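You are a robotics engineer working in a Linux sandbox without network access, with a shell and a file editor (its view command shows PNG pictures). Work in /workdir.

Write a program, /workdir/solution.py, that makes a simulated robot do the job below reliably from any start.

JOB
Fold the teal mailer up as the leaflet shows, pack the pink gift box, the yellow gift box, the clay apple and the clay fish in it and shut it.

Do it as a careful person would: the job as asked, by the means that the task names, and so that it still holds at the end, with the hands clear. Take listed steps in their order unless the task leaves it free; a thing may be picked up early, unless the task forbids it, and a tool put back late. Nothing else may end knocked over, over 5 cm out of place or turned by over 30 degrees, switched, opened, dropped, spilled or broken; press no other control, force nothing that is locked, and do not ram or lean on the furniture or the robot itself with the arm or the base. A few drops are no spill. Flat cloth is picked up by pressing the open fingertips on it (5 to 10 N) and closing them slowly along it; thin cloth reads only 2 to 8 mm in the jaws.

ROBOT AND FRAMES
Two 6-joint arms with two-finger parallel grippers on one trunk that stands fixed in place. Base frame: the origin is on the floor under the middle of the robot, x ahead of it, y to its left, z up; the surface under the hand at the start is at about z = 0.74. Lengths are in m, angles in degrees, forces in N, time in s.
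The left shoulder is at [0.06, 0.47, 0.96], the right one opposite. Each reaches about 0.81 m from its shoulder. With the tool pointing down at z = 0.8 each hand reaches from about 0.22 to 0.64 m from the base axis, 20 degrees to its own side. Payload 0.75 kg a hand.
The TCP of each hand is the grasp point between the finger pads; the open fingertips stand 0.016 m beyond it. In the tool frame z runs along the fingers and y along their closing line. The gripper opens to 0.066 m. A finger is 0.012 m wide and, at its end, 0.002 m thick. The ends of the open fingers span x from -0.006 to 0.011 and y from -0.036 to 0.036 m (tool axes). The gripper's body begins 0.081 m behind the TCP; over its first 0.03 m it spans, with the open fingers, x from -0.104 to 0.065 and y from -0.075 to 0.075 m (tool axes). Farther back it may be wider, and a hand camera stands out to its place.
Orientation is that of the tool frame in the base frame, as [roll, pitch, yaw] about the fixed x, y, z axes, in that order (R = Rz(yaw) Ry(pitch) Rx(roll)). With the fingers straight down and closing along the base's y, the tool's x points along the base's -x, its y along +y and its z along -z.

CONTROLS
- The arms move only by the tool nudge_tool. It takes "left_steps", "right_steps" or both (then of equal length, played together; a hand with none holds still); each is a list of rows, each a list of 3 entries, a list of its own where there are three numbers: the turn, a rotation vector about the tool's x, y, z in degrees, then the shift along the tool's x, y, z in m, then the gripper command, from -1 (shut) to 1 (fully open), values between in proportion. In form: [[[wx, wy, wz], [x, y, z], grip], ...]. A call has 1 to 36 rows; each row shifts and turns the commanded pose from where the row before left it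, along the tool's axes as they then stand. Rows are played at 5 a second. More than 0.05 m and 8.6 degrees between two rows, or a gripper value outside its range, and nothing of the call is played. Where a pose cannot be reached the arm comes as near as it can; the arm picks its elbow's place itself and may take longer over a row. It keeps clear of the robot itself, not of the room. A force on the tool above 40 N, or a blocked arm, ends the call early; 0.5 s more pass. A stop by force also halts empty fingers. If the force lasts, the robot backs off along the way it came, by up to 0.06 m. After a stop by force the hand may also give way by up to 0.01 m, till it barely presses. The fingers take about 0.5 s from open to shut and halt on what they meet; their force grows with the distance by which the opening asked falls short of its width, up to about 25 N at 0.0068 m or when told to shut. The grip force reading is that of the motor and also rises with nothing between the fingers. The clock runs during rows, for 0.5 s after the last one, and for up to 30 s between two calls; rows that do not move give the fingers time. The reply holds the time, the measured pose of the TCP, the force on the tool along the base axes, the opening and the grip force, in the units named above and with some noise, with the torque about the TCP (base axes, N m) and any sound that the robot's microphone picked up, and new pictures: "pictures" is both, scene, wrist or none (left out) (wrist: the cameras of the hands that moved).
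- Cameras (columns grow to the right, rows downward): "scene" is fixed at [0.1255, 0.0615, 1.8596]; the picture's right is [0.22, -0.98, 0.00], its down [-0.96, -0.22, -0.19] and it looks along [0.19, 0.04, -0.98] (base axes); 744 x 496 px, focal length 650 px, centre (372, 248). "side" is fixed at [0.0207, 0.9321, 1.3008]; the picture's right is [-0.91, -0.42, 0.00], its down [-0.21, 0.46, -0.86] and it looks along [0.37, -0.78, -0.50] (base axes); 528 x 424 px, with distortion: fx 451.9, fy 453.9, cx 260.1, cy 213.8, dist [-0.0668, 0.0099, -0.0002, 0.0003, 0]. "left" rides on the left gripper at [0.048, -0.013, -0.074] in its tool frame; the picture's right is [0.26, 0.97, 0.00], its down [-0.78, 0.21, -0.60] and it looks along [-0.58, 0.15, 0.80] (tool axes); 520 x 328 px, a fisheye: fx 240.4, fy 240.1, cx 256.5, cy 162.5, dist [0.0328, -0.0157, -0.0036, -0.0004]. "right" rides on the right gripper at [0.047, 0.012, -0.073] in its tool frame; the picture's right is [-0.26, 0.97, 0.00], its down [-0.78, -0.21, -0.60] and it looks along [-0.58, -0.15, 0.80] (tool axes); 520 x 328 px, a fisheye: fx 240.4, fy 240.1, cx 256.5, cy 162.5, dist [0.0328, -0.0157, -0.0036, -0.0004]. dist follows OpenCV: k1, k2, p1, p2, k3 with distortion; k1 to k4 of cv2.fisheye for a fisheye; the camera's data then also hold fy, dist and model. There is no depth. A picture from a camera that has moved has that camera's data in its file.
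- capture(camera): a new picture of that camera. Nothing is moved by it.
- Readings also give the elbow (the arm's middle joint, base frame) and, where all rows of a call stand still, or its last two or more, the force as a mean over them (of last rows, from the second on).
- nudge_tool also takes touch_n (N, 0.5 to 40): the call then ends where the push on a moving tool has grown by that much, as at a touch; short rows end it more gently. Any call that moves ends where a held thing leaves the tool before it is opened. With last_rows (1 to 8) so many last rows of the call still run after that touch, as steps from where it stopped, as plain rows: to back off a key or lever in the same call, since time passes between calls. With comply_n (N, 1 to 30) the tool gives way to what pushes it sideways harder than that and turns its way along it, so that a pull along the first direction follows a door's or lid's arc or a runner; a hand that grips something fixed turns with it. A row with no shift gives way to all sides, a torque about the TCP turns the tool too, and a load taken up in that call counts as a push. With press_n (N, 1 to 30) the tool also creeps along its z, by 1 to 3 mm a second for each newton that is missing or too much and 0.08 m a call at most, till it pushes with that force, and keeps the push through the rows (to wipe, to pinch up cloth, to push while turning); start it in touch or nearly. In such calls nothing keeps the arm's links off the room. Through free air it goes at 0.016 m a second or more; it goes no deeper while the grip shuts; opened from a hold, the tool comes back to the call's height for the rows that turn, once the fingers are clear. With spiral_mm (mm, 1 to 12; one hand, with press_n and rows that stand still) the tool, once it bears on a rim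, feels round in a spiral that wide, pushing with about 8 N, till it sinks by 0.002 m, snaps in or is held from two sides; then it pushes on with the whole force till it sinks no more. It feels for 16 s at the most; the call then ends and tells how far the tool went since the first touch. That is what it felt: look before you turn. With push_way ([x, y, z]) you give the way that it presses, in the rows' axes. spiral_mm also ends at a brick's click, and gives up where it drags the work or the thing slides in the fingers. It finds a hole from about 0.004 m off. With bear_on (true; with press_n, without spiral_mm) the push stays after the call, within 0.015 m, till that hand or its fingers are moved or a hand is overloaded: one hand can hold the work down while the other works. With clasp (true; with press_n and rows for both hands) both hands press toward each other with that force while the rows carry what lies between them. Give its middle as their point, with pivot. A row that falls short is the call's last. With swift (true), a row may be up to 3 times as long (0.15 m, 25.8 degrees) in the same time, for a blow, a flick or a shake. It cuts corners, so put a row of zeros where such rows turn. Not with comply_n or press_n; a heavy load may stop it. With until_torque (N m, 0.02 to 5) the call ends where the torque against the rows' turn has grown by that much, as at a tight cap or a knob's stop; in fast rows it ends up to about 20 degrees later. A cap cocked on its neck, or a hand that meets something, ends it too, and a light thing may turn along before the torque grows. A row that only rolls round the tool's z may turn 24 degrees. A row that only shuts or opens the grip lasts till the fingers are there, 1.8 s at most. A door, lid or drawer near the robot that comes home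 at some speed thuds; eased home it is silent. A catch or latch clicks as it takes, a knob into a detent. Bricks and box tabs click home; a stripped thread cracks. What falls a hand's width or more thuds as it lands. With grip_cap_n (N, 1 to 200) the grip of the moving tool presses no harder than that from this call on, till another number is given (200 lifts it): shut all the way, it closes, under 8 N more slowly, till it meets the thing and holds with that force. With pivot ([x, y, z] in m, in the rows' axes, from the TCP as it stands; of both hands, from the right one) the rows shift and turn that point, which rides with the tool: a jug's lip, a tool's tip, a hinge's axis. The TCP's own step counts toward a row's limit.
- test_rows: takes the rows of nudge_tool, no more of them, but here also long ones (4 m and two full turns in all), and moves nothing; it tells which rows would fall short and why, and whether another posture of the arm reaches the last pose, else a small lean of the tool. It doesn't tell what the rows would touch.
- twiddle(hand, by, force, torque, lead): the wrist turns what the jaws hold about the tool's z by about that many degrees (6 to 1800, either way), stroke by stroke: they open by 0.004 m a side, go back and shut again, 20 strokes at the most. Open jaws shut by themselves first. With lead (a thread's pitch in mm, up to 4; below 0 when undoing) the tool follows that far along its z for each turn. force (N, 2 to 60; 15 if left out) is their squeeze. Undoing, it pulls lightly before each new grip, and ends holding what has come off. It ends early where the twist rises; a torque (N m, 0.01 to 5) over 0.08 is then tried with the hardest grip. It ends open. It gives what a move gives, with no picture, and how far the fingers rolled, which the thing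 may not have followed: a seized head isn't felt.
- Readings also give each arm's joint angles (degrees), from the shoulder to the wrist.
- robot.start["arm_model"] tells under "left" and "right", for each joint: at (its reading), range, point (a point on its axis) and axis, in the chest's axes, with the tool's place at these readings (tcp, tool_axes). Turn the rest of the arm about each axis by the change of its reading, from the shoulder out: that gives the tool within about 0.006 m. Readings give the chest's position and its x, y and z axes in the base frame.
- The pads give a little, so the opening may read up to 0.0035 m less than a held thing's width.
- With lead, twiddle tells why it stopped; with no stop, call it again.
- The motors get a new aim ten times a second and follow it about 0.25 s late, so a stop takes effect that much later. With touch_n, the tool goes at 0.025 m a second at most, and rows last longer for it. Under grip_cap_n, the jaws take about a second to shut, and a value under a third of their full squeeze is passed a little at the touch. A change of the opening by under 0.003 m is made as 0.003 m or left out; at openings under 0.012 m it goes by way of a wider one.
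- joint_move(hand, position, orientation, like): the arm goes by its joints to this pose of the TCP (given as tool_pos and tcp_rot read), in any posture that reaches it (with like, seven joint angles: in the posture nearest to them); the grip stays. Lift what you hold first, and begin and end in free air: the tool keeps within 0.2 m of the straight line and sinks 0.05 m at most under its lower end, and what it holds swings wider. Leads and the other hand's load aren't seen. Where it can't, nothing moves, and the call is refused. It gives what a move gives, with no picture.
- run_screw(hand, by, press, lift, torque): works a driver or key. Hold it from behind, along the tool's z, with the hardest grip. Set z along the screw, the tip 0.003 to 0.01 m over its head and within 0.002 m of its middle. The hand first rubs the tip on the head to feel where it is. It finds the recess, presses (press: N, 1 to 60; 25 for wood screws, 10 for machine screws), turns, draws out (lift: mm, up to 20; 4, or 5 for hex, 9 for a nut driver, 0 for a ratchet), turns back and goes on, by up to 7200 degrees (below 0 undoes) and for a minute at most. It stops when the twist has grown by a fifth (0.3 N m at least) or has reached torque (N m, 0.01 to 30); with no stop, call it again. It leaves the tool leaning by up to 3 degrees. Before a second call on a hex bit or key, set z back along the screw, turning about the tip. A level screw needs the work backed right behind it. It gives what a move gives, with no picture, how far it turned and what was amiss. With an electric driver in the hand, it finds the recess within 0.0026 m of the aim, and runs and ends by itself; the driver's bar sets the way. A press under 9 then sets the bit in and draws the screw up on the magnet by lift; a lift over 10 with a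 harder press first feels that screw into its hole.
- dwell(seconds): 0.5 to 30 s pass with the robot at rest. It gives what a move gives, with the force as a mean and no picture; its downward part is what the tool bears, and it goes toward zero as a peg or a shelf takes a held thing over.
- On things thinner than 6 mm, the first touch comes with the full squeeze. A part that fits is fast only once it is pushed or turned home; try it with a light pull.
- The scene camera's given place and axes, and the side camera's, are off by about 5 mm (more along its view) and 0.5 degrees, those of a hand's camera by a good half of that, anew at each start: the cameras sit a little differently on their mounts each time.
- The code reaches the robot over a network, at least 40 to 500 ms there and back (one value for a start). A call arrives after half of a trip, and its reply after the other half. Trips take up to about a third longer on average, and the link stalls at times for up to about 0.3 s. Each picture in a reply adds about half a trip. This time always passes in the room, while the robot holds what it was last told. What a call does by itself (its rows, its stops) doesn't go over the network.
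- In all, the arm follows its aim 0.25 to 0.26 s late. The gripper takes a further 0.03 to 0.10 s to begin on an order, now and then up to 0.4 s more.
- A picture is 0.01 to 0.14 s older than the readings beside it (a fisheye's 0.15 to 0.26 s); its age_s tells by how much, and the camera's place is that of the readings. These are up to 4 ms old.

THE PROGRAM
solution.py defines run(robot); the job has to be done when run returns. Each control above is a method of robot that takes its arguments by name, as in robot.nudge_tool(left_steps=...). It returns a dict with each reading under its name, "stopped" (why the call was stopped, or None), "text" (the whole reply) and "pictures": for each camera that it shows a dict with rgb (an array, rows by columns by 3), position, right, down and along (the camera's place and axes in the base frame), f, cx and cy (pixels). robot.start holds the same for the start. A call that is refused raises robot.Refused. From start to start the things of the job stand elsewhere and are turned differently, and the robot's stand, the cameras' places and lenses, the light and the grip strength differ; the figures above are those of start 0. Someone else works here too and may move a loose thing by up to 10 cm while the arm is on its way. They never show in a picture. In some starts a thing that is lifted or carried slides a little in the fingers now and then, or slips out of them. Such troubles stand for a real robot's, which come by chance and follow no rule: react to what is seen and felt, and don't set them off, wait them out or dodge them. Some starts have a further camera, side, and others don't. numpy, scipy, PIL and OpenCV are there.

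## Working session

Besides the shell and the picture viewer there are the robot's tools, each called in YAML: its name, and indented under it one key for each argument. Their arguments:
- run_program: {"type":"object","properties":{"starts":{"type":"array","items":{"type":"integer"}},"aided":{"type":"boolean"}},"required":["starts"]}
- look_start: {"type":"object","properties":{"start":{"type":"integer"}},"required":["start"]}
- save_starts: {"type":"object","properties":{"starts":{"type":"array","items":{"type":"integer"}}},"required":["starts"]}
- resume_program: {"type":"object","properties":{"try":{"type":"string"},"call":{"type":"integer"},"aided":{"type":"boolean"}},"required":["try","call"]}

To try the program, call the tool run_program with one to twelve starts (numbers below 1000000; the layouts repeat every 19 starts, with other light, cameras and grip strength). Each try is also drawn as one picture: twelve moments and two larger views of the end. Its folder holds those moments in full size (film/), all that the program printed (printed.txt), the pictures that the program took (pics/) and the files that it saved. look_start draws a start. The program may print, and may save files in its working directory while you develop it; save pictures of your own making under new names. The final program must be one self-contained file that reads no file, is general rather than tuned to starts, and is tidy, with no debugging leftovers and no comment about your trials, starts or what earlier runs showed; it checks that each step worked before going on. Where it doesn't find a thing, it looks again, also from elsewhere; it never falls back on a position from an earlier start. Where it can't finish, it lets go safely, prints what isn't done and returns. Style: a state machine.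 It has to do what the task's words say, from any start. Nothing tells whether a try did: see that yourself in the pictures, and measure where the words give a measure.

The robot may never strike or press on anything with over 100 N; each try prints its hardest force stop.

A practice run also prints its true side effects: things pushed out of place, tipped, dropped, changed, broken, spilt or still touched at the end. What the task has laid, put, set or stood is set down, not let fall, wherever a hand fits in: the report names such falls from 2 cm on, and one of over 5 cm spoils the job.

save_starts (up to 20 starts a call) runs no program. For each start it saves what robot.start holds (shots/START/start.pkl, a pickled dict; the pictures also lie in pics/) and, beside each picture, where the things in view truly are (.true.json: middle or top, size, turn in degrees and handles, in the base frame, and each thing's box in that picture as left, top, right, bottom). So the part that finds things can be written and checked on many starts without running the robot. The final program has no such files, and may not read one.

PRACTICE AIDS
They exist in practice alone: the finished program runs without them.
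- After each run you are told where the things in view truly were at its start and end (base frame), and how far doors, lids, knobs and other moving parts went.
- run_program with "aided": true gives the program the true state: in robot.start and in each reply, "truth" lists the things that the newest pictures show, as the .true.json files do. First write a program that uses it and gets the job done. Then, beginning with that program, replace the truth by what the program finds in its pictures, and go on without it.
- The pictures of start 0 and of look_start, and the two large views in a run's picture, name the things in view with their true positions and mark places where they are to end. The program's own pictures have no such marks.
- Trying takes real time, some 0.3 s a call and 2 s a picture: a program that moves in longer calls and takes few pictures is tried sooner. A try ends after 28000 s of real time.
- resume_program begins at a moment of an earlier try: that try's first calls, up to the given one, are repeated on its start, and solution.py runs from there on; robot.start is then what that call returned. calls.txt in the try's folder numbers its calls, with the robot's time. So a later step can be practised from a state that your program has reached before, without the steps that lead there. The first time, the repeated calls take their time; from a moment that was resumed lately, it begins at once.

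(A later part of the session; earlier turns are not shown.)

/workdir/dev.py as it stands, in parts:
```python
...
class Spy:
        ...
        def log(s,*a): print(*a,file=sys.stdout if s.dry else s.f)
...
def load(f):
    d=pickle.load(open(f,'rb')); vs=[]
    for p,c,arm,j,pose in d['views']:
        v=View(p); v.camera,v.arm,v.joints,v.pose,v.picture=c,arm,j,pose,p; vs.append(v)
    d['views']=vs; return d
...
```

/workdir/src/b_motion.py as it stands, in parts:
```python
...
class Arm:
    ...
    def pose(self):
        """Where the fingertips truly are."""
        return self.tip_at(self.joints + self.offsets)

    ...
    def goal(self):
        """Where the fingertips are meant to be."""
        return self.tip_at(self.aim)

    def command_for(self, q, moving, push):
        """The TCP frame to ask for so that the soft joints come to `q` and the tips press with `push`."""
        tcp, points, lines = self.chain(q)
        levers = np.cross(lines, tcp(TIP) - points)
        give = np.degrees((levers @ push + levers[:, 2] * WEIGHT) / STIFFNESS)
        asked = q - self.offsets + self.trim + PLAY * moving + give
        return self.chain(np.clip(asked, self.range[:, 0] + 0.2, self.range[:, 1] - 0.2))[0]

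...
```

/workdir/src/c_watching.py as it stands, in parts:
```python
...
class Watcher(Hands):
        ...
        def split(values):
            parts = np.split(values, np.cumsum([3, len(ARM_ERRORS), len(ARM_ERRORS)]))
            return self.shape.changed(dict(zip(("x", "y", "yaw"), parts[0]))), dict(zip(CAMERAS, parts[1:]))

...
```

run_program:
  starts: [0,6,7,3,8,10]
  aided: true

```text
start 0: the program ran to its end; ended at 1596 s after 559 calls; force stops 0; side effects: none; picture: runs/082_start0/film.png
truly, at the start (base frame, m): teal mailer middle [0.28, 0.13, 0.741], turned -118.0 degrees; pink gift box middle [0.339, -0.322, 0.749], turned 116.0 degrees; teal mailer inside top [0.284, 0.128, 0.743], turned -118.0 degrees; yellow gift box middle [0.466, -0.186, 0.749], turned -135.0 degrees; clay apple middle [0.237, 0.473, 0.749], turned 124.0 degrees; clay fish middle [0.394, 0.474, 0.75], turned -27.0 degrees; teal mailer right back ear middle [0.303, -0.013, 0.741], turned to 0.0 degrees (shut 90.0, open 0.0); teal mailer right outer wall middle [0.223, 0.021, 0.741], turned to -0.0 degrees (shut 90.0, open 0.0); teal mailer right wall top middle [0.208, -0.008, 0.741], turned to 0.0 degrees (shut 90.0, open 0.0); teal mailer right inner wall middle [0.192, -0.036, 0.741], turned to 0.0 degrees (shut 90.0, open 0.0); teal mailer back wall middle [0.359, 0.088, 0.741], turned to -0.0 degrees (shut 90.0, open 0.0); teal mailer right lid wing middle [0.388, -0.044, 0.741], turned to 0.0 degrees (shut 90.0, open 0.0); teal mailer right front ear middle [0.149, 0.068, 0.741], turned to -0.0 degrees (shut 90.0, open 0.0); teal mailer lid middle [0.436, 0.048, 0.741], turned to -0.0 degrees (shut 90.0, open 0.0); teal mailer front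 wall middle [0.202, 0.171, 0.741], turned to 0.0 degrees (shut 90.0, open 0.0); teal mailer tuck flap middle [0.509, 0.009, 0.741], turned to -0.0 degrees (shut 90.0, open 0.0)
truly, at the end (base frame, m): teal mailer middle [0.4, -0.003, 0.741], turned -83.0 degrees; pink gift box middle [0.432, -0.035, 0.752], turned 7.0 degrees; teal mailer inside top [0.404, -0.003, 0.743], turned -83.0 degrees; yellow gift box middle [0.383, -0.032, 0.752], turned 6.0 degrees; clay apple middle [0.426, 0.034, 0.752], turned -48.0 degrees; clay fish middle [0.377, 0.032, 0.753], turned 94.0 degrees; teal mailer left wall top middle [0.389, 0.086, 0.8], turned to 92.8 degrees (shut 90.0, open 0.0); teal mailer right wall top middle [0.411, -0.093, 0.801], turned to 88.2 degrees (shut 90.0, open 0.0); teal mailer left outer wall middle [0.389, 0.09, 0.771], turned to 89.5 degrees (shut 90.0, open 0.0); teal mailer left inner wall middle [0.39, 0.083, 0.771], turned to 86.5 degrees (shut 90.0, open 0.0); teal mailer left front ear middle [0.356, 0.082, 0.77], turned to 89.5 degrees (shut 90.0, open 0.0); teal mailer left back ear middle [0.421, 0.09, 0.769], turned to 89.5 degrees (shut 90.0, open 0.0); teal mailer right outer wall middle [0.411, -0.096, 0.771], turned to 89.5 degrees (shut 90.0, open 0.0); teal mailer left lid wing middle [0.391, 0.073, 0.777], turned to 103.2 degrees (shut 90.0, open 0.0); teal mailer right inner wall middle [0.41, -0.089, 0.772], turned to 91.1 degrees (shut 90.0, open 0.0); teal mailer right lid wing middle [0.409, -0.08, 0.777], turned to 102.5 degrees (shut 90.0, open 0.0)
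truly, parts that move: teal mailer right back ear turns from 90 (shut) to 0 (open) degrees: 0 at the start, -1.2 to 155.4 on the way, 89.5 at the end; teal mailer right outer wall turns from 90 (shut) to 0 (open) degrees: -0 at the start, -0 to 89.9 on the way, 89.5 at the end; teal mailer right wall top turns from 90 (shut) to 0 (open) degrees: 0 at the start, 0 to 111.8 on the way, 88.2 at the end; teal mailer right inner wall turns from 90 (shut) to 0 (open) degrees: 0 at the start, 0 to 107.9 on the way, 91.1 at the end; teal mailer back wall turns from 90 (shut) to 0 (open) degrees: -0 at the start, -0.3 to 91.3 on the way, 91 at the end; teal mailer right lid wing turns from 90 (shut) to 0 (open) degrees: 0 at the start, -18.7 to 172 on the way, 102.5 at the end; teal mailer right front ear turns from 90 (shut) to 0 (open) degrees: -0 at the start, -0.3 to 142.6 on the way, 89.5 at the end; teal mailer lid turns from 90 (shut) to 0 (open) degrees: -0 at the start, -25.9 to 91.3 on the way, 91.3 at the end

start 6: the program ran to its end; ended at 1447 s after 550 calls; force stops 0; side effects: none; picture: runs/082_start6/film.png
truly, at the start (base frame, m): teal mailer middle [0.36, 0.018, 0.741], turned -139.0 degrees; pink gift box middle [0.324, -0.384, 0.749], turned 55.0 degrees; teal mailer inside top [0.362, 0.015, 0.743], turned -139.0 degrees; yellow gift box middle [0.267, -0.26, 0.749], turned 118.0 degrees; clay apple middle [0.24, 0.298, 0.749], turned 139.0 degrees; clay fish middle [0.27, 0.205, 0.75], turned -94.0 degrees; teal mailer left front ear middle [0.39, 0.16, 0.741], turned to -0.0 degrees (shut 90.0, open 0.0); teal mailer left outer wall middle [0.453, 0.099, 0.741], turned to -0.0 degrees (shut 90.0, open 0.0); teal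 mailer left wall top middle [0.478, 0.121, 0.741], turned to 0.0 degrees (shut 90.0, open 0.0); teal mailer front wall middle [0.302, 0.085, 0.741], turned to 0.0 degrees (shut 90.0, open 0.0); teal mailer left inner wall middle [0.502, 0.142, 0.741], turned to 0.0 degrees (shut 90.0, open 0.0); teal mailer right lid wing middle [0.397, -0.183, 0.741], turned to 0.0 degrees (shut 90.0, open 0.0); teal mailer right back ear middle [0.329, -0.123, 0.741], turned to 0.0 degrees (shut 90.0, open 0.0); teal mailer left back ear middle [0.505, 0.029, 0.741], turned to 0.0 degrees (shut 90.0, open 0.0); teal mailer lid middle [0.475, -0.114, 0.741], turned to -0.0 degrees (shut 90.0, open 0.0); teal mailer back wall middle [0.418, -0.048, 0.741], turned to -0.0 degrees (shut 90.0, open 0.0)
truly, at the end (base frame, m): teal mailer middle [0.406, 0.005, 0.741], turned -78.0 degrees; pink gift box middle [0.439, -0.02, 0.752], turned -169.0 degrees; teal mailer inside top [0.41, 0.006, 0.743], turned -78.0 degrees; yellow gift box middle [0.395, -0.025, 0.752], turned -168.0 degrees; clay apple middle [0.425, 0.046, 0.752], turned 10.0 degrees; clay fish middle [0.38, 0.038, 0.753], turned 98.0 degrees; teal mailer left wall top middle [0.387, 0.093, 0.801], turned to 90.0 degrees (shut 90.0, open 0.0); teal mailer left outer wall middle [0.386, 0.096, 0.771], turned to 89.5 degrees (shut 90.0, open 0.0); teal mailer right wall top middle [0.424, -0.083, 0.801], turned to 83.4 degrees (shut 90.0, open 0.0); teal mailer left back ear middle [0.419, 0.1, 0.769], turned to 89.5 degrees (shut 90.0, open 0.0); teal mailer left inner wall middle [0.388, 0.089, 0.771], turned to 89.3 degrees (shut 90.0, open 0.0); teal mailer left lid wing middle [0.39, 0.08, 0.778], turned to 103.2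 degrees (shut 90.0, open 0.0); teal mailer left front ear middle [0.355, 0.086, 0.77], turned to 89.5 degrees (shut 90.0, open 0.0); teal mailer right front ear middle [0.392, -0.09, 0.77], turned to 89.5 degrees (shut 90.0, open 0.0); teal mailer right outer wall middle [0.425, -0.087, 0.771], turned to 89.6 degrees (shut 90.0, open 0.0); teal mailer right inner wall middle [0.424, -0.08, 0.772], turned to 95.8 degrees (shut 90.0, open 0.0)
truly, parts that move: teal mailer left front ear turns from 90 (shut) to 0 (open) degrees: -0 at the start, -1.1 to 144.3 on the way, 89.5 at the end; teal mailer left outer wall turns from 90 (shut) to 0 (open) degrees: -0 at the start, -0.1 to 90.3 on the way, 89.5 at the end; teal mailer left wall top turns from 90 (shut) to 0 (open) degrees: 0 at the start, 0 to 98.6 on the way, 90 at the end; teal mailer front wall turns from 90 (shut) to 0 (open) degrees: 0 at the start, 0 to 134.8 on the way, 89.4 at the end; teal mailer left inner wall turns from 90 (shut) to 0 (open) degrees: 0 at the start, 0 to 110.2 on the way, 89.3 at the end; teal mailer right lid wing turns from 90 (shut) to 0 (open) degrees: 0 at the start, -10.2 to 172 on the way, 102.7 at the end; teal mailer right back ear turns from 90 (shut) to 0 (open) degrees: 0 at the start, -1.2 to 147.7 on the way, 89.5 at the end; teal mailer left back ear turns from 90 (shut) to 0 (open) degrees: 0 at the start, -6.3 to 150.7 on the way, 89.5 at the end

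start 7: the program ran to its end; ended at 1378 s after 560 calls; force stops 0; side effects: none; picture: runs/082_start7/film.png
truly, at the start (base frame, m): teal mailer middle [0.31, -0.048, 0.741], turned -111.0 degrees; pink gift box middle [0.247, -0.35, 0.749], turned -124.0 degrees; teal mailer inside top [0.314, -0.049, 0.743], turned -111.0 degrees; yellow gift box middle [0.395, -0.297, 0.749], turned -45.0 degrees; clay apple middle [0.239, 0.18, 0.749], turned 50.0 degrees; clay fish middle [0.266, 0.28, 0.75], turned -119.0 degrees; teal mailer left outer wall middle [0.355, 0.067, 0.741], turned to -0.0 degrees (shut 90.0, open 0.0); teal mailer left wall top middle [0.367, 0.097, 0.741], turned to 0.0 degrees (shut 90.0, open 0.0); teal mailer right lid wing middle [0.437, -0.209, 0.741], turned to 0.0 degrees (shut 90.0, open 0.0); teal mailer left inner wall middle [0.379, 0.127, 0.741], turned to 0.0 degrees (shut 90.0, open 0.0); teal mailer left front ear middle [0.271, 0.092, 0.741], turned to -0.0 degrees (shut 90.0, open 0.0); teal mailer left back ear middle [0.434, 0.028, 0.741], turned to 0.0 degrees (shut 90.0, open 0.0); teal mailer right back ear middle [0.349, -0.188, 0.741], turned to 0.0 degrees (shut 90.0, open 0.0); teal mailer front wall middle [0.228, -0.016, 0.741], turned to 0.0 degrees (shut 90.0, open 0.0); teal mailer back wall middle [0.393, -0.08, 0.741], turned to -0.0 degrees (shut 90.0, open 0.0); teal mailer lid middle [0.474, -0.112, 0.741], turned to -0.0 degrees (shut 90.0, open 0.0)
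truly, at the end (base frame, m): teal mailer middle [0.41, 0.0, 0.741], turned -80.0 degrees; pink gift box middle [0.447, -0.025, 0.752], turned -169.0 degrees; teal mailer inside top [0.414, 0.001, 0.743], turned -80.0 degrees; yellow gift box middle [0.398, -0.032, 0.752], turned 11.0 degrees; clay apple middle [0.435, 0.044, 0.752], turned -104.0 degrees; clay fish middle [0.386, 0.038, 0.753], turned 97.0 degrees; teal mailer left wall top middle [0.395, 0.089, 0.801], turned to 87.9 degrees (shut 90.0, open 0.0); teal mailer right wall top middle [0.425, -0.089, 0.8], turned to 92.0 degrees (shut 90.0, open 0.0); teal mailer left outer wall middle [0.395, 0.093, 0.771], turned to 89.5 degrees (shut 90.0, open 0.0); teal mailer left inner wall middle [0.396, 0.086, 0.772], turned to 91.4 degrees (shut 90.0, open 0.0); teal mailer left front ear middle [0.363, 0.084, 0.77], turned to 89.5 degrees (shut 90.0, open 0.0); teal mailer left back ear middle [0.427, 0.095, 0.769], turned to 89.5 degrees (shut 90.0, open 0.0); teal mailer right front ear middle [0.393, -0.094, 0.77], turned to 89.5 degrees (shut 90.0, open 0.0); teal mailer left lid wing middle [0.398, 0.076, 0.777], turned to 103.2 degrees (shut 90.0, open 0.0); teal mailer right outer wall middle [0.426, -0.092, 0.771], turned to 89.6 degrees (shut 90.0, open 0.0); teal mailer right inner wall middle [0.425, -0.085, 0.771], turned to 87.8 degrees (shut 90.0, open 0.0)
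truly, parts that move: teal mailer left outer wall turns from 90 (shut) to 0 (open) degrees: -0 at the start, -0.1 to 90.4 on the way, 89.5 at the end; teal mailer left wall top turns from 90 (shut) to 0 (open) degrees: 0 at the start, -0.6 to 99.8 on the way, 87.9 at the end; teal mailer right lid wing turns from 90 (shut) to 0 (open) degrees: 0 at the start, -14.4 to 172 on the way, 102.4 at the end; teal mailer left inner wall turns from 90 (shut) to 0 (open) degrees: 0 at the start, -0.5 to 110 on the way, 91.4 at the end; teal mailer left front ear turns from 90 (shut) to 0 (open) degrees: -0 at the start, -8.6 to 142.3 on the way, 89.5 at the end; teal mailer left back ear turns from 90 (shut) to 0 (open) degrees: 0 at the start, -6.8 to 156.2 on the way, 89.5 at the end; teal mailer right back ear turns from 90 (shut) to 0 (open) degrees: 0 at the start, -1.2 to 152 on the way, 89.5 at the end; teal mailer front wall turns from 90 (shut) to 0 (open) degrees: 0 at the start, 0 to 138.9 on the way, 89.4 at the end

start 3: the program ran to its end; ended at 1354 s after 534 calls; force stops 0; side effects: none; picture: runs/082_start3/film.png
truly, at the start (base frame, m): teal mailer middle [0.373, 0.16, 0.741], turned -148.0 degrees; pink gift box middle [0.254, -0.17, 0.749], turned -65.0 degrees; teal mailer inside top [0.375, 0.156, 0.743], turned -148.0 degrees; yellow gift box middle [0.418, -0.205, 0.749], turned 73.0 degrees; clay apple middle [0.268, 0.448, 0.749], turned 15.0 degrees; clay fish middle [0.536, 0.398, 0.75], turned -1.0 degrees; teal mailer right lid wing middle [0.377, -0.045, 0.741], turned to 0.0 degrees (shut 90.0, open 0.0); teal mailer right back ear middle [0.32, 0.025, 0.741], turned to 0.0 degrees (shut 90.0, open 0.0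); teal mailer lid middle [0.465, 0.01, 0.741], turned to -0.0 degrees (shut 90.0, open 0.0); teal mailer back wall middle [0.42, 0.084, 0.741], turned to -0.0 degrees (shut 90.0, open 0.0); teal mailer tuck flap middle [0.509, -0.061, 0.741], turned to -0.0 degrees (shut 90.0, open 0.0); teal mailer right outer wall middle [0.269, 0.095, 0.741], turned to -0.0 degrees (shut 90.0, open 0.0); teal mailer right wall top middle [0.241, 0.078, 0.741], turned to 0.0 degrees (shut 90.0, open 0.0); teal mailer right inner wall middle [0.213, 0.061, 0.741], turned to 0.0 degrees (shut 90.0, open 0.0); teal mailer left front ear middle [0.427, 0.295, 0.741], turned to -0.0 degrees (shut 90.0, open 0.0); teal mailer left lid wing middle [0.554, 0.064, 0.741], turned to 0.0 degrees (shut 90.0, open 0.0)
truly, at the end (base frame, m): teal mailer middle [0.409, -0.006, 0.741], turned -82.0 degrees; pink gift box middle [0.444, -0.035, 0.752], turned -170.0 degrees; teal mailer inside top [0.413, -0.005, 0.743], turned -82.0 degrees; yellow gift box middle [0.396, -0.035, 0.752], turned -172.0 degrees; clay apple middle [0.437, 0.033, 0.752], turned -144.0 degrees; clay fish middle [0.387, 0.029, 0.753], turned -83.0 degrees; teal mailer left wall top middle [0.396, 0.084, 0.8], turned to 93.6 degrees (shut 90.0, open 0.0); teal mailer right wall top middle [0.422, -0.095, 0.801], turned to 88.8 degrees (shut 90.0, open 0.0); teal mailer left outer wall middle [0.395, 0.087, 0.771], turned to 89.6 degrees (shut 90.0, open 0.0); teal mailer right front ear middle [0.389, -0.1, 0.77], turned to 89.5 degrees (shut 90.0, open 0.0); teal mailer left lid wing middle [0.396, 0.07, 0.782], turned to 103.3 degrees (shut 90.0, open 0.0); teal mailer left inner wall middle [0.396, 0.08, 0.771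], turned to 85.7 degrees (shut 90.0, open 0.0); teal mailer left back ear middle [0.428, 0.088, 0.769], turned to 89.5 degrees (shut 90.0, open 0.0); teal mailer left front ear middle [0.363, 0.079, 0.77], turned to 89.5 degrees (shut 90.0, open 0.0); teal mailer right outer wall middle [0.422, -0.098, 0.771], turned to 89.5 degrees (shut 90.0, open 0.0); teal mailer right lid wing middle [0.419, -0.082, 0.782], turned to 102.8 degrees (shut 90.0, open 0.0)
truly, parts that move: teal mailer right lid wing turns from 90 (shut) to 0 (open) degrees: 0 at the start, -17.7 to 172 on the way, 102.8 at the end; teal mailer right back ear turns from 90 (shut) to 0 (open) degrees: 0 at the start, -1.2 to 153.5 on the way, 89.5 at the end; teal mailer lid turns from 90 (shut) to 0 (open) degrees: -0 at the start, -24.6 to 86.5 on the way, 86.5 at the end; teal mailer back wall turns from 90 (shut) to 0 (open) degrees: -0 at the start, -0.4 to 91.3 on the way, 91 at the end; teal mailer tuck flap turns from 90 (shut) to 0 (open) degrees: -0 at the start, -0.3 to 115.7 on the way, 93 at the end; teal mailer right outer wall turns from 90 (shut) to 0 (open) degrees: -0 at the start, -0 to 90.4 on the way, 89.5 at the end; teal mailer right wall top turns from 90 (shut) to 0 (open) degrees: 0 at the start, 0 to 110.1 on the way, 88.8 at the end; teal mailer right inner wall turns from 90 (shut) to 0 (open) degrees: 0 at the start, 0 to 107.5 on the way, 90.5 at the end

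start 8: the program ran to its end; ended at 1514 s after 579 calls; force stops 0; side effects: none; picture: runs/082_start8/film.png
truly, at the start (base frame, m): teal mailer middle [0.415, -0.021, 0.741], turned -23.0 degrees; pink gift box middle [0.422, -0.298, 0.749], turned 158.0 degrees; teal mailer inside top [0.416, -0.017, 0.743], turned -23.0 degrees; yellow gift box middle [0.63, -0.199, 0.749], turned 81.0 degrees; clay apple middle [0.31, 0.287, 0.749], turned -110.0 degrees; clay fish middle [0.316, 0.164, 0.75], turned -129.0 degrees; teal mailer left front ear middle [0.274, -0.056, 0.741], turned to -0.0 degrees (shut 90.0, open 0.0); teal mailer left inner wall middle [0.242, 0.052, 0.741], turned to -0.0 degrees (shut 90.0, open 0.0); teal mailer left wall top middle [0.271, 0.04, 0.741], turned to -0.0 degrees (shut 90.0, open 0.0); teal mailer left back ear middle [0.342, 0.104, 0.741], turned to 0.0 degrees (shut 90.0, open 0.0); teal mailer left outer wall middle [0.302, 0.027, 0.741], turned to -0.0 degrees (shut 90.0, open 0.0); teal mailer front wall middle [0.38, -0.102, 0.741], turned to 0.0 degrees (shut 90.0, open 0.0); teal mailer left lid wing middle [0.388, 0.182, 0.741], turned to 0.0 degrees (shut 90.0, open 0.0); teal mailer back wall middle [0.449, 0.061, 0.741], turned to -0.0 degrees (shut 90.0, open 0.0); teal mailer lid middle [0.483, 0.14, 0.741], turned to -0.0 degrees (shut 90.0, open 0.0); teal mailer right front ear middle [0.488, -0.147, 0.741], turned to -0.0 degrees (shut 90.0, open 0.0)
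truly, at the end (base frame, m): teal mailer middle [0.411, 0.001, 0.741], turned -81.0 degrees; pink gift box middle [0.443, -0.027, 0.752], turned -170.0 degrees; teal mailer inside top [0.415, 0.002, 0.743], turned -81.0 degrees; yellow gift box middle [0.395, -0.03, 0.752], turned -172.0 degrees; clay apple middle [0.436, 0.041, 0.752], turned 133.0 degrees; clay fish middle [0.389, 0.037, 0.753], turned 94.0 degrees; teal mailer left wall top middle [0.397, 0.09, 0.801], turned to 84.6 degrees (shut 90.0, open 0.0); teal mailer right wall top middle [0.425, -0.088, 0.801], turned to 84.2 degrees (shut 90.0, open 0.0); teal mailer left outer wall middle [0.397, 0.093, 0.771], turned to 89.6 degrees (shut 90.0, open 0.0); teal mailer left inner wall middle [0.398, 0.086, 0.772], turned to 94.7 degrees (shut 90.0, open 0.0); teal mailer left front ear middle [0.365, 0.085, 0.77], turned to 89.5 degrees (shut 90.0, open 0.0); teal mailer left back ear middle [0.429, 0.095, 0.769], turned to 89.5 degrees (shut 90.0, open 0.0); teal mailer right front ear middle [0.393, -0.093, 0.77], turned to 89.5 degrees (shut 90.0, open 0.0); teal mailer left lid wing middle [0.4, 0.077, 0.777], turned to 103.2 degrees (shut 90.0, open 0.0); teal mailer right outer wall middle [0.426, -0.091, 0.771], turned to 89.6 degrees (shut 90.0, open 0.0); teal mailer right inner wall middle [0.425, -0.084, 0.772], turned to 95.1 degrees (shut 90.0, open 0.0)
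truly, parts that move: teal mailer left front ear turns from 90 (shut) to 0 (open) degrees: -0 at the start, -8.8 to 144.6 on the way, 89.5 at the end; teal mailer left inner wall turns from 90 (shut) to 0 (open) degrees: -0 at the start, -0 to 110.6 on the way, 94.7 at the end; teal mailer left wall top turns from 90 (shut) to 0 (open) degrees: -0 at the start, -0 to 98.4 on the way, 84.6 at the end; teal mailer left back ear turns from 90 (shut) to 0 (open) degrees: 0 at the start, -6.8 to 147.8 on the way, 89.5 at the end; teal mailer left outer wall turns from 90 (shut) to 0 (open) degrees: -0 at the start, -0.1 to 90.4 on the way, 89.6 at the end; teal mailer front wall turns from 90 (shut) to 0 (open) degrees: 0 at the start, 0 to 139 on the way, 89.4 at the end; teal mailer left lid wing turns from 90 (shut) to 0 (open) degrees: 0 at the start, -7 to 172 on the way, 103.2 at the end; teal mailer back wall turns from 90 (shut) to 0 (open) degrees: -0 at the start, -0.4 to 91.3 on the way, 91.1 at the end

start 10: the program ran to its end; ended at 1353 s after 545 calls; force stops 0; side effects: none; picture: runs/082_start10/film.png
truly, at the start (base frame, m): teal mailer middle [0.314, -0.118, 0.741], turned -111.0 degrees; pink gift box middle [0.31, -0.484, 0.749], turned -121.0 degrees; teal mailer inside top [0.318, -0.119, 0.743], turned -111.0 degrees; yellow gift box middle [0.462, -0.36, 0.749], turned -48.0 degrees; clay apple middle [0.441, 0.187, 0.749], turned 59.0 degrees; clay fish middle [0.343, 0.286, 0.75], turned 96.0 degrees; teal mailer left front ear middle [0.275, 0.022, 0.741], turned to -0.0 degrees (shut 90.0, open 0.0); teal mailer right back ear middle [0.353, -0.258, 0.741], turned to 0.0 degrees (shut 90.0, open 0.0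); teal mailer right lid wing middle [0.441, -0.278, 0.741], turned to 0.0 degrees (shut 90.0, open 0.0); teal mailer left wall top middle [0.371, 0.028, 0.741], turned to 0.0 degrees (shut 90.0, open 0.0); teal mailer left outer wall middle [0.359, -0.003, 0.741], turned to -0.0 degrees (shut 90.0, open 0.0); teal mailer left inner wall middle [0.382, 0.058, 0.741], turned to 0.0 degrees (shut 90.0, open 0.0); teal mailer right wall top middle [0.257, -0.263, 0.741], turned to 0.0 degrees (shut 90.0, open 0.0); teal mailer right outer wall middle [0.269, -0.232, 0.741], turned to -0.0 degrees (shut 90.0, open 0.0); teal mailer right inner wall middle [0.246, -0.293, 0.741], turned to 0.0 degrees (shut 90.0, open 0.0); teal mailer lid middle [0.477, -0.181, 0.741], turned to -0.0 degrees (shut 90.0, open 0.0)
truly, at the end (base frame, m): teal mailer middle [0.412, -0.001, 0.741], turned -82.0 degrees; pink gift box middle [0.449, -0.029, 0.752], turned 9.0 degrees; teal mailer inside top [0.416, 0.0, 0.743], turned -82.0 degrees; yellow gift box middle [0.394, -0.028, 0.752], turned -172.0 degrees; clay apple middle [0.44, 0.042, 0.752], turned -46.0 degrees; clay fish middle [0.389, 0.037, 0.753], turned -86.0 degrees; teal mailer left wall top middle [0.399, 0.088, 0.801], turned to 83.9 degrees (shut 90.0, open 0.0); teal mailer right wall top middle [0.425, -0.09, 0.801], turned to 89.6 degrees (shut 90.0, open 0.0); teal mailer left outer wall middle [0.399, 0.092, 0.771], turned to 89.6 degrees (shut 90.0, open 0.0); teal mailer right front ear middle [0.392, -0.095, 0.77], turned to 89.5 degrees (shut 90.0, open 0.0); teal mailer left inner wall middle [0.4, 0.084, 0.772], turned to 95.4 degrees (shut 90.0, open 0.0); teal mailer left front ear middle [0.366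, 0.083, 0.77], turned to 89.5 degrees (shut 90.0, open 0.0); teal mailer left back ear middle [0.431, 0.093, 0.769], turned to 89.5 degrees (shut 90.0, open 0.0); teal mailer right outer wall middle [0.425, -0.094, 0.771], turned to 89.5 degrees (shut 90.0, open 0.0); teal mailer left lid wing middle [0.401, 0.075, 0.777], turned to 103.2 degrees (shut 90.0, open 0.0); teal mailer right inner wall middle [0.424, -0.087, 0.772], turned to 89.7 degrees (shut 90.0, open 0.0)
truly, parts that move: teal mailer left front ear turns from 90 (shut) to 0 (open) degrees: -0 at the start, -10.7 to 143.7 on the way, 89.5 at the end; teal mailer right back ear turns from 90 (shut) to 0 (open) degrees: 0 at the start, -1.2 to 147.1 on the way, 89.5 at the end; teal mailer right lid wing turns from 90 (shut) to 0 (open) degrees: 0 at the start, -14.6 to 172 on the way, 102.7 at the end; teal mailer left wall top turns from 90 (shut) to 0 (open) degrees: 0 at the start, 0 to 102 on the way, 83.9 at the end; teal mailer left outer wall turns from 90 (shut) to 0 (open) degrees: -0 at the start, -0.1 to 90.4 on the way, 89.6 at the end; teal mailer left inner wall turns from 90 (shut) to 0 (open) degrees: 0 at the start, 0 to 110.6 on the way, 95.4 at the end; teal mailer right wall top turns from 90 (shut) to 0 (open) degrees: 0 at the start, 0 to 111.7 on the way, 89.6 at the end; teal mailer right outer wall turns from 90 (shut) to 0 (open) degrees: -0 at the start, -0 to 90 on the way, 89.5 at the end
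```

```bash
cd /workdir; ./sm 082 | cut -c1-900
```

```text
# 082_start0
0:survey 26:find_things 28:park pink 41:park yellow 54:slide 64:crease_lid 81:slide 90:crease_front 108:lift_lid 125:slide 134:raise_front 152:raise_back 169:fold_ears 1 194:fold_ears -1 218:bend_side -1 244:fold_side -1 281:open_lid -1 302:bend_side 1 328:fold_side 1 365:pack pink PRINT pack was interrupted: stopped in row 11 right hand: the held thing left the tool 385:find_things 387:pack pink 406:pack apple 425:pack yellow 444:pack fish 463:fold_flaps 1 501:fold_flaps -1 533:tuck_in 1 559:None 
559 LOOK tuck_in:114 401 -1 -83.0 K=91 F=91 lw=104 L=86 rw=107 T=88 mis0.00 
 TRUE M[400, -3, 741] y-83 t0 li=86 lt=93 lw=103 rw=102 t=1594
# 082_start10
0:survey 26:find_things 28:park yellow 41:park fish 54:park apple 67:slide 76:crease_lid 93:crease_front 111:lift_lid 128:slide 137:raise_front 155:raise_back 172:fold_ears 1 197:fold_ears -1 221:bend_side -1 247:fold_side -1 288:open_lid -1 310:bend_side 1 336:fold_side 1 373:pack pink 392:pack apple 411:pack yellow 430:pack fish 449:fold_flaps 1 487:fold_flaps -1 519:tuck_in 1 545:None 
545 LOOK tuck_in:114 412 -0 -81.6 K=92 F=90 lw=105 L=88 rw=104 T=87 mis0.00 
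 TRUE M[412, -1, 741] y-82 t0 li=95 lt=84 lw=103 rw=103 t=1352
# 082_start3
0:survey 26:find_things 28:park yellow 41:park pink 54:slide 64:slide 73:crease_lid 90:crease_front 108:lift_lid 125:slide 134:raise_front 152:raise_back 169:fold_ears 1 194:fold_ears -1 218:bend_side -1 244:fold_side -1 281:open_lid -1 302:bend_side 1 328:fold_side 1 362:pack pink 381:pack apple 400:pack yellow 419:pack fish 438:fold_flaps 1 476:fold_flaps -1 508:tuck_in 1 534:None 
534 LOOK tuck_in:114 407 -3 -81.5 K=92 F=90 lw=103 L=86 rw=104 T=89 mis0.00 
 TRUE M[409, -6, 741] y-82 t0 li=86 lt=94 lw=103 rw=103 t=1353
# 082_start6
0:survey 26:find_things 28:park apple 41:park yellow 54:park fish 67:slide 76:slide 85:crease_lid 102:crease_front 120:lift_lid 137:slide 146:raise_front 164:raise_back 181:fold_ears 1 206:fold_ears -1 230:bend_side -1 256:fold_side -1 297:open_lid -1 318:bend_side 1 344:fold_side 1 378:pack pink 397:pack apple 416:pack yellow 435:pack fish 454:fold_flaps 1 492:fold_flaps -1 524:tuck_in 1 550:None 
550 LOOK tuck_in:114 407 4 -78.1 K=92 F=90 lw=104 L=88 rw=104 T=87 mis0.00 
 TRUE M[406, 5, 741] y-78 t0 lw=103 ri=96 rt=83 rw=103 t=1446
# 082_start7
0:survey 26:find_things 28:park pink 47:park yellow 60:park fish 73:park apple 86:slide 95:crease_lid 112:crease_front 130:lift_lid 147:slide 156:raise_front 174:raise_back 191:fold_ears 1 216:fold_ears -1 240:bend_side -1 266:fold_side -1 307:open_lid -1 328:bend_side 1 354:fold_side 1 387:pack pink 406:pack apple 425:pack yellow 444:pack fish 463:fold_flaps 1 502:fold_flaps -1 534:tuck_in 1 560:None 
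560 LOOK tuck_in:114 411 1 -80.2 K=91 F=90 lw=105 L=86 rw=106 T=89 mis0.00 
 TRUE M[410, 0, 741] y-80 t0 lw=103 rt=92 rw=102 t=1377
# 082_start8
0:survey 26:find_things 28:park pink 41:park apple 54:park yellow 67:park fish 80:slide 89:slide 98:crease_lid 115:crease_lid 132:crease_front 150:lift_lid 167:slide 176:raise_front 194:raise_back 211:fold_ears 1 236:fold_ears -1 260:bend_side -1 286:fold_side -1 327:open_lid -1 348:bend_side 1 374:fold_side 1 407:pack pink 426:pack apple 445:pack yellow 464:pack fish 483:fold_flaps 1 521:fold_flaps -1 553:tuck_in 1 579:None 
579 LOOK tuck_in:114 410 0 -81.3 K=91 F=90 lw=105 L=86 rw=106 T=88 mis0.00 
 TRUE M[411, 1, 741] y-81 t0 li=95 lt=85 lw=103 ri=95 rt=84 rw=103 t=1512
```

```bash
cd /workdir && for s in 3 0; do grep -a "tuck_in" runs/082_start$s/log.txt | cut -c1-150; done; ls runs/082_start3/film
```

```text
508 ===== ('tuck_in', 1) t=1291
509 tuck_in:100 R[240,-19,128] e[0,1,-2] F[0,2,-2] w40 L[-238,-22,130] e[2,-2,0] F[1,1,-2] w0  
510 tuck_in:101 R[-44,1,185] e[-2,-2,2] F[0,-2,-2] w40 L[-203,98,97] e[-3,-2,-3] F[-3,-3,-1] w0  
511 tuck_in:103 R[-42,-33,119] e[0,0,2] F[-5,5,3] w56  
512 tuck_in:104 L[-63,70,36] e[-1,0,-4] F[2,4,-4] w0  
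513 tuck_in:105 R[-43,-20,103] e[-1,-1,-1] F[3,-5,1] w39 L[-63,70,36] e[-1,0,-4] F[-2,3,-2] w0  
514 tuck_in:107 R[-37,-26,84] e[5,0,-3] F[6,-6,2] w38  
515 tuck_in:108 R[-39,-31,81] e[0,0,0] F[2,0,1] w31 L[-64,69,36] e[0,0,0] F[1,2,-1] w0 ['stopped in row 6 (right hand): the held thing left the tool; 
516 tuck_in:108 L[-61,73,41] e[2,4,5] F[-2,-3,-2] w0  
517 tuck_in:108 R[-39,-32,81] e[3,4,0] F[-1,0,-4] w31 L[-54,70,47] e[8,0,7] F[-1,-2,-1] w0  
518 tuck_in:109 R[-42,-57,88] e[0,-1,7] F[6,-3,-1] w66 L[-56,73,48] e[6,3,8] F[0,-1,-2] w0  
519 tuck_in:110 R[-44,-62,71] e[-2,-5,8] F[-1,0,1] w66  
520 tuck_in:111 R[-44,-61,69] e[-2,-4,7] F[-2,1,5] w66 L[-236,-17,138] e[4,3,8] F[2,5,-1] w0  
522 tuck_in:113 R[235,-17,141] e[-5,3,11] F[-2,5,0] w66  
523 tuck_in:114 R[228,-29,232] e[-2,1,7] F[1,4,0] w66 L[-228,-27,233] e[2,3,8] F[0,-2,-1] w66  
528 tuck_in:114 R[238,84,156] e[3,-1,6] F[1,-2,-1] w66 L[-236,91,150] e[-1,6,0] F[1,7,0] w66  
531 tuck_in:114 R[240,-26,185] e[0,4,5] F[0,5,0] w66 L[-239,-23,182] e[1,7,2] F[1,3,-2] w66  
534 LOOK tuck_in:114 407 -3 -81.5 K=92 F=90 lbe=90 lfe=90 li=90 lo=90 lt=90 lw=103 L=86 rbe=90 rfe=90 ri=90 ro=90 rt=90 rw=104 T=89 mis0.00 
533 ===== ('tuck_in', 1) t=1522
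534 tuck_in:100 R[241,-22,130] e[1,-2,0] F[1,-4,-2] w37 L[-239,-22,129] e[1,-2,-1] F[0,2,-3] w0  
535 tuck_in:101 R[-43,6,187] e[-1,-2,2] F[2,-2,-2] w37 L[-201,102,99] e[-1,2,-1] F[2,7,-1] w0  
536 tuck_in:103 R[-41,-34,113] e[1,-1,-3] F[7,-5,0] w58  
537 tuck_in:104 L[-64,71,36] e[-2,1,-4] F[1,2,-3] w0  
538 tuck_in:105 R[-42,-19,103] e[0,-1,-2] F[3,-5,1] w39 L[-65,71,37] e[-3,1,-3] F[1,6,-2] w0  
539 tuck_in:107 R[-39,-25,83] e[3,1,-4] F[-5,-2,1] w39  
540 tuck_in:108 R[-38,-36,76] e[0,0,0] F[0,-2,0] w31 L[-65,71,37] e[0,0,0] F[-1,3,0] w0 ['stopped in row 6 (right hand): the held thing left the tool;
541 tuck_in:108 L[-67,72,35] e[-2,1,-2] F[5,10,-7] w0  
542 tuck_in:108 R[-41,-36,80] e[1,0,-1] F[-1,0,0] w31 L[-64,73,44] e[-2,3,4] F[-1,2,-1] w0  
543 tuck_in:109 R[-40,-57,81] e[2,0,0] F[2,-1,1] w66 L[-64,72,43] e[-2,2,3] F[-1,-3,-1] w0  
544 tuck_in:110 R[-42,-61,61] e[0,-4,-1] F[4,-3,1] w66  
545 tuck_in:111 R[-42,-60,60] e[0,-3,-2] F[-3,1,3] w66 L[-242,-20,133] e[-2,0,3] F[0,2,-1] w0  
547 tuck_in:113 R[236,-20,134] e[-4,0,4] F[-1,1,0] w66  
548 tuck_in:114 R[229,-30,227] e[-1,0,2] F[1,1,-1] w66 L[-232,-31,228] e[-2,-1,3] F[0,0,-1] w66  
553 tuck_in:114 R[236,88,153] e[1,3,3] F[1,-6,-1] w66 L[-238,87,148] e[-3,2,-2] F[0,1,0] w66  
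556 tuck_in:114 R[241,-25,180] e[1,5,0] F[-1,6,-1] w66 L[-241,-27,178] e[-1,3,-2] F[0,6,0] w66  
559 LOOK tuck_in:114 401 -1 -83.0 K=91 F=91 lbe=90 lfe=90 li=90 lo=90 lt=90 lw=104 L=86 rbe=90 rfe=90 ri=90 ro=90 rt=90 rw=107 T=88 mis0.00 
00_0s.png
01_47s.png
02_118s.png
03_185s.png
04_280s.png
05_406s.png
06_594s.png
07_706s.png
08_824s.png
09_976s.png
10_1269s.png
11_1354s.png
```

```bash
cd /workdir && cat > t25.py <<'E'
"""what a stop does to the commanded pose: error of later free moves against what the stop changed in the bookkeeping"""
from dev import *
np.set_printoptions(precision=1,suppress=True,linewidth=200)
for run in sorted(glob.glob('/workdir/runs/082*')):
  H=pickle.load(open(run+'/hist.pkl','rb')); calls={int(l.split()[0]):l.split()[3] for l in open(run+'/calls.txt') if l.split()[0].isdigit() and len(l.split())>3}
  S={n:pickle.loads(H[n])[1] for n in H}; L={int(l.split()[0]):l for l in open(run+'/log.txt') if l[0].isdigit() and ':' in l.split()[1]}
  stops=[n for n,l in L.items() if 'STOPPED' in l]
  for n in stops:
    end=min(k for k in calls if k>n and calls[k]=='joint_move')
    if any(m!=n and max([k for k in calls if k<n and calls[k]=='joint_move'])<m<end for m in stops): continue
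    o='%s %d %s'%(run[-7:],n,L[n].split()[1])+' stopped:'+('R' if 'right hand' in L[n] else 'L')
    for s in(1,-1):
        a=S[n]['arms'][s]; p=S[max(k for k in S if k<n)]['arms'][s]; sag=a.command_for(a.joints+a.offsets,0,NO_PUSH).origin-a.reading.origin
        b=S[end-1]['arms'][s]
        o+='\n    %s prevcmd-meas %s modelsag %s later e %s'%('R' if s>0 else 'L',p.command.origin-a.reading.origin,sag,b.pose.origin-b.goal.origin)+(' moved' if (' R[' if s>0 else ' L[') in L[n] else '')
    print(o)
E
python3 t25.py
```

```text
_start0 341 seat_tabs:306 stopped:R
    R prevcmd-meas [3.3 7.7 7.7] modelsag [1.5 2.3 6.1] later e [0.8 2.2 4.4] moved
    L prevcmd-meas [ -2.9   8.1 -10.6] modelsag [ 3.7 -6.3 14.8] later e [ 1.1 -1.6 10.4]
_start0 373 pack:154 stopped:R
    R prevcmd-meas [ -74.5 -164.5    1.3] modelsag [1.4 1.6 3.7] later e [1.4 1.6 0.4] moved
    L prevcmd-meas [0.5 0.9 2.8] modelsag [ 1.4 -0.1  5.3] later e [ 1.9 -0.4  3.6]
_start0 540 tuck_in:108 stopped:R
    R prevcmd-meas [24.9 -4.1 15.5] modelsag [0.6 3.4 9.3] later e [0.  1.5 1.9] moved
    L prevcmd-meas [-9.5 -9.6  7.7] modelsag [3.9 1.7 7.2] later e [-1.2  1.5  2.6] moved
start10 264 seat_tabs:306 stopped:L
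    R prevcmd-meas [ -5.1  -8.  -13.5] modelsag [ 2.7  6.9 10.5] later e [0.5 3.  5.8]
    L prevcmd-meas [ 1.2 -7.7  9.8] modelsag [ 1.1 -0.6  5.4] later e [ 0.3 -1.4  4.3] moved
start10 349 seat_tabs:306 stopped:R
    R prevcmd-meas [-2.9  6.2  4.2] modelsag [-0.3  2.5  5.9] later e [-3.3  1.6  3.1] moved
    L prevcmd-meas [ -8.9  10.3 -18.1] modelsag [ 1.8 -3.1  6.2] later e [-1.  -1.6  2.3]
start10 526 tuck_in:108 stopped:R
    R prevcmd-meas [18.2 -4.9  8.2] modelsag [1.4 1.6 9.6] later e [-1.   0.8  3. ] moved
    L prevcmd-meas [ -8.8 -11.4   8.9] modelsag [ 2.7 -2.1  9. ] later e [ 0.1 -1.   5.9] moved
_start3 515 tuck_in:108 stopped:R
    R prevcmd-meas [22.3 -3.7 18.1] modelsag [ 2.   4.2 17. ] later e [0.7 1.9 6.5] moved
    L prevcmd-meas [ -4.6 -15.3  15.8] modelsag [ 7.  -4.8 14.3] later e [ 2.6 -1.9  8.3] moved
_start6 272 seat_tabs:306 stopped:L
    R prevcmd-meas [ -5.9  -7.6 -12.5] modelsag [ 2.6  5.3 13.1] later e [-0.8  2.6  9.2]
    L prevcmd-meas [-3.9 -8.6  5.4] modelsag [ 0.6 -4.7  8.9] later e [-1.1 -1.8  3.1] moved
_start6 531 tuck_in:108 stopped:R
    R prevcmd-meas [24.9 -7.7 12.6] modelsag [ 2.8  0.8 10.6] later e [ 0.4 -0.9  4.9] moved
    L prevcmd-meas [-10.9 -14.8   8.7] modelsag [ 4.7 -1.9  7.7] later e [ 1.1 -0.1  4.7] moved
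_start7 283 seat_tabs:306 stopped:L
    R prevcmd-meas [ -2.3  -7.7 -13.8] modelsag [ 4.4  7.9 11.4] later e [1.5 2.1 6. ]
    L prevcmd-meas [ 3.1 -6.7  9.6] modelsag [ 1.5 -3.4  7. ] later e [ 1.3 -3.   5.1] moved
_start7 541 tuck_in:108 stopped:R
    R prevcmd-meas [22.4 -7.9 11.9] modelsag [ 1.6 -0.4  9.6] later e [-3.4 -0.5  2.4] moved
    L prevcmd-meas [-12.4 -14.6   5.4] modelsag [ 2.3 -1.6  4.7] later e [-0.9 -0.7  3.7] moved
_start8 303 seat_tabs:306 stopped:L
    R prevcmd-meas [ -8.8 -10.9 -16.7] modelsag [2.  2.  9.2] later e [-1.8  1.1  6.2]
    L prevcmd-meas [ 0.3 -7.7  8. ] modelsag [-0.7 -5.2  9.8] later e [-0.9 -2.3  6. ] moved
_start8 560 tuck_in:108 stopped:R
    R prevcmd-meas [23.7 -5.4 13. ] modelsag [-1.1  3.6 10.5] later e [-2.   3.1  4.2] moved
    L prevcmd-meas [-8.3 -8.8  5.3] modelsag [5.2 4.  1.7] later e [1.4 4.3 0.5] moved
```

```bash
cd /workdir && cat > t26.py <<'E'
from dev import *
import sys
np.set_printoptions(precision=1,suppress=True,linewidth=200)
for run in sorted(glob.glob('/workdir/runs/%s*'%sys.argv[1])):
  H=pickle.load(open(run+'/hist.pkl','rb')); calls={int(l.split()[0]):l.split()[3] for l in open(run+'/calls.txt') if l.split()[0].isdigit() and len(l.split())>3}
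  S={n:pickle.loads(H[n])[1] for n in H}; print(run)
  J=[n for n in calls if calls[n]=='joint_move' and calls[n-1]!='joint_move']+[max(calls)]
  for a,b in zip(J,J[1:]):
      o='seg %d-%d'%(a,b)
      for s in(1,-1):
          t=[S[n]['arms'][s].trim for n in S if a+20<n<b and not S[n]['adrift']]
          if t: o+=' | %s'%np.mean(t,0)
          x=S[a-1]['arms'][s]; y=S[a+2]['arms'][s]; o+=' asked-got %s'%(x.command.origin-y.command.origin)
      print(o)
E
python3 t26.py 082
```

```text
/workdir/runs/082_start0
seg 2-358 | [-0.2  0.4 -0.5  0.6  0.2 -0.4] asked-got [1.2 0.3 1.7] | [-0.  -0.5  0.   0.6 -0.1 -0.4] asked-got [0.4 0.3 0.7]
seg 358-381 asked-got [1.2 0.2 5.9] asked-got [ 1.6 -1.3  5.2]
seg 381-549 | [ 0.   0.4 -0.1  0.3 -0.1 -0.3] asked-got [ 0.4 -0.4  3.2] | [-0.2  0.2  0.2  0.2 -0.3 -0.4] asked-got [ 0.5 -0.7  2.7]
seg 549-559 asked-got [2.5 0.3 4.7] asked-got [ 2.1 -1.1  3.3]
/workdir/runs/082_start10
seg 2-281 | [ 0.1  0.  -0.5  0.5  0.1 -0.3] asked-got [-0.9 -1.   0.6] | [-0.2  0.   0.2  0.9  0.  -1.2] asked-got [ 1.5 -0.6  2.3]
seg 281-366 | [ 0.   0.2  0.1  0.3  0.  -0.1] asked-got [2.  1.  5.8] | [-0.   0.4 -0.2  0.3  0.3 -0.2] asked-got [ 1.5 -0.3  5.5]
seg 366-535 | [-0.2  0.2  0.2  0.1  0.1  0.1] asked-got [2.9 2.1 6.1] | [-0.1  0.3 -0.1  0.4  0.1 -0.4] asked-got [1.9 0.2 5. ]
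seg 535-545 asked-got [1.4 0.2 3.8] asked-got [ 1.  -0.2  1.9]
/workdir/runs/082_start3
seg 2-524 | [-0.  -0.4  0.1  0.3  0.1 -0.1] asked-got [0.7 0.3 1.6] | [ 0.   0.2 -0.9  0.2  0.2  0.2] asked-got [-0.2  0.6  0.6]
seg 524-534 asked-got [ 0.1 -0.1  4.6] asked-got [ 2.7 -0.3  3.3]
/workdir/runs/082_start6
seg 2-290 | [-0.  -0.3 -0.   0.6 -0.  -0.6] asked-got [ 0.2 -0.1  0.9] | [ 0.1 -0.1  0.2  0.4 -0.1 -0.2] asked-got [1.6 0.2 2.8]
seg 290-540 | [-0.1  0.1  0.1  0.3  0.3  0.1] asked-got [3.2 0.5 4.6] | [-0.2  0.6 -0.4  0.2  0.2 -0.3] asked-got [ 0.6 -1.5  6.1]
seg 540-550 asked-got [-0.6  0.5  4.3] asked-got [ 1.4 -0.6  3.3]
/workdir/runs/082_start7
seg 2-300 | [ 0.   0.1 -0.6  0.3 -0.2 -0.1] asked-got [-0.1  0.1  0.6] | [-0.   0.2 -0.2  0.7  0.1 -0.4] asked-got [1.2 0.  1.9]
seg 300-550 | [-0.1 -0.   0.3  0.1  0.1  0.1] asked-got [2.8 1.1 5.2] | [-0.1  0.6 -0.2  0.5  0.2 -0.6] asked-got [1.5 0.1 5.2]
seg 550-560 asked-got [0.3 0.5 4.8] asked-got [ 2.8 -0.7  4.3]
/workdir/runs/082_start8
seg 2-320 | [-0.1 -0.   0.3  0.4 -0.2 -0.5] asked-got [1.8 0.1 2.4] | [ 0.2 -0.2  0.1  0.4 -0.2 -0.2] asked-got [0.7 0.  1.2]
seg 320-569 | [ 0.   0.3 -0.   0.2  0.2 -0.1] asked-got [2.6 0.4 4.8] | [-0.4  0.9 -0.3  0.2  0.2 -0.5] asked-got [ 0.2 -1.5  6.2]
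seg 569-579 asked-got [ 0.7 -0.6  3.9] asked-got [ 1.6 -1.2  3. ]
```

```bash
cd /workdir && for s in 0 3 6 7 8 10; do grep -aE "seat_tabs:(309|312|317)|TRUE" runs/082_start$s/log.txt | grep -a -A1 "seat_tabs:317" >/dev/null; grep -aE "seat_tabs:(309|317) [RL].*w[0-9] " runs/082_start$s/log.txt | cut -c1-75; grep -a TRUE runs/082_start$s/log.txt | tail -1 | grep -oE " [lr]t=[0-9]+" | tr '\n' ' '; echo; done; sed -n 303,320p src/e_folding.py
```

```text
264 seat_tabs:309 L[-90,-4,7] e[0,-1,-1] F[7,5,16] w9 ['heard: click, click
270 seat_tabs:317 L[-88,-5,66] e[1,-2,2] F[-1,0,28] w0  
346 seat_tabs:309 R[91,-5,4] e[0,-2,-4] F[-5,3,12] w9 ['heard: click, click
352 seat_tabs:317 R[88,-3,64] e[0,0,0] F[-6,4,16] w0  
 lt=93  rt=88 
264 seat_tabs:309 L[-91,-1,4] e[0,2,-4] F[3,3,17] w9 ['heard: click, click'
270 seat_tabs:317 L[-87,-5,62] e[1,-2,-2] F[2,3,20] w0  
344 seat_tabs:309 R[91,-3,5] e[0,0,-3] F[-4,4,14] w9 ['heard: click, click'
350 seat_tabs:317 R[91,-3,64] e[2,0,0] F[0,0,23] w0  
 lt=94  rt=89 
278 seat_tabs:309 L[-90,0,14] e[0,3,6] F[-2,0,19] w8  
284 seat_tabs:317 L[-86,-6,63] e[2,-3,-1] F[4,4,17] w0 ['heard: click, clic
360 seat_tabs:309 R[88,-4,3] e[0,-1,-5] F[-10,4,13] w9 ['heard: click, clic
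366 seat_tabs:317 R[90,-2,62] e[4,1,-2] F[2,0,23] w0  
 lt=90  rt=83 
288 seat_tabs:309 L[-92,-4,4] e[-1,-1,-4] F[1,2,11] w9  
294 seat_tabs:317 L[-90,-3,63] e[-1,0,-1] F[-1,1,17] w0 ['heard: click, cli
370 seat_tabs:309 R[88,-3,5] e[0,0,-3] F[-3,2,16] w9 ['heard: click, click'
376 seat_tabs:317 R[87,-2,63] e[1,1,-1] F[2,-1,23] w0  
 lt=88  rt=92 
308 seat_tabs:309 L[-90,-6,5] e[0,-3,-3] F[6,4,8] w9 ['heard: click, click'
314 seat_tabs:317 L[-88,-8,64] e[-1,-5,0] F[2,2,16] w0  
390 seat_tabs:309 R[90,-1,8] e[0,2,0] F[-1,0,19] w9 ['heard: click, click']
396 seat_tabs:317 R[90,-2,63] e[3,1,-1] F[-4,3,21] w0  
 lt=85  rt=84 
269 seat_tabs:309 L[-90,-4,4] e[-1,-1,-4] F[5,4,10] w9 ['heard: click, clic
275 seat_tabs:317 L[-90,-3,64] e[-2,0,0] F[2,2,19] w0  
354 seat_tabs:309 R[88,-4,5] e[0,-1,-3] F[-3,4,11] w9 ['heard: click, click
360 seat_tabs:317 R[87,-5,64] e[1,-2,0] F[-3,1,18] w0  
 lt=84  rt=90 
    def seat_tabs(self, side):
        """Pinches the inner wall's foot over the slots and presses the wall home, listening for its two tabs."""
        for way in (astride(83, 10, 26), astride(85, 11, 20), astride(90, 12)):
            self.squeeze(side, [way, Way(), Way(), Way()])
        self.squeeze(side, [Way()] * 4, grip_cap_n=8)
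        wall = self.where(side)[0]
        self.squeeze(side, [Way(push=-10 * UP), astride(wall, 8, push=-22 * UP)] + [Way()] * 5)
        if self.clicks >= 2:
            self.note_latch(side)
        self.squeeze(side, [astride(wall, 8), Way()])
        self.act(side, [astride(wall, 10, 30), Way(), Way(), Way()], grip_cap_n=FULL_GRIP)
        self.act(side, [astride(wall, 78, 30)], step=15)
        self.act(side, [astride(wall - 2, 76), Way(), Way(), Way()])
        self.act(side, [astride(wall - 2, 64, push=-3 * UP), Way()], step=2.5)
        self.act(side, [Way(push=-force * UP) for force in (8, 13, 18, 22, 26, 26, 26)])
        self.act(side, [Way(push=NO_PUSH), astride(wall, 85)], step=15)
        if self.clicks >= 2:
            self.note_latch(side)
```

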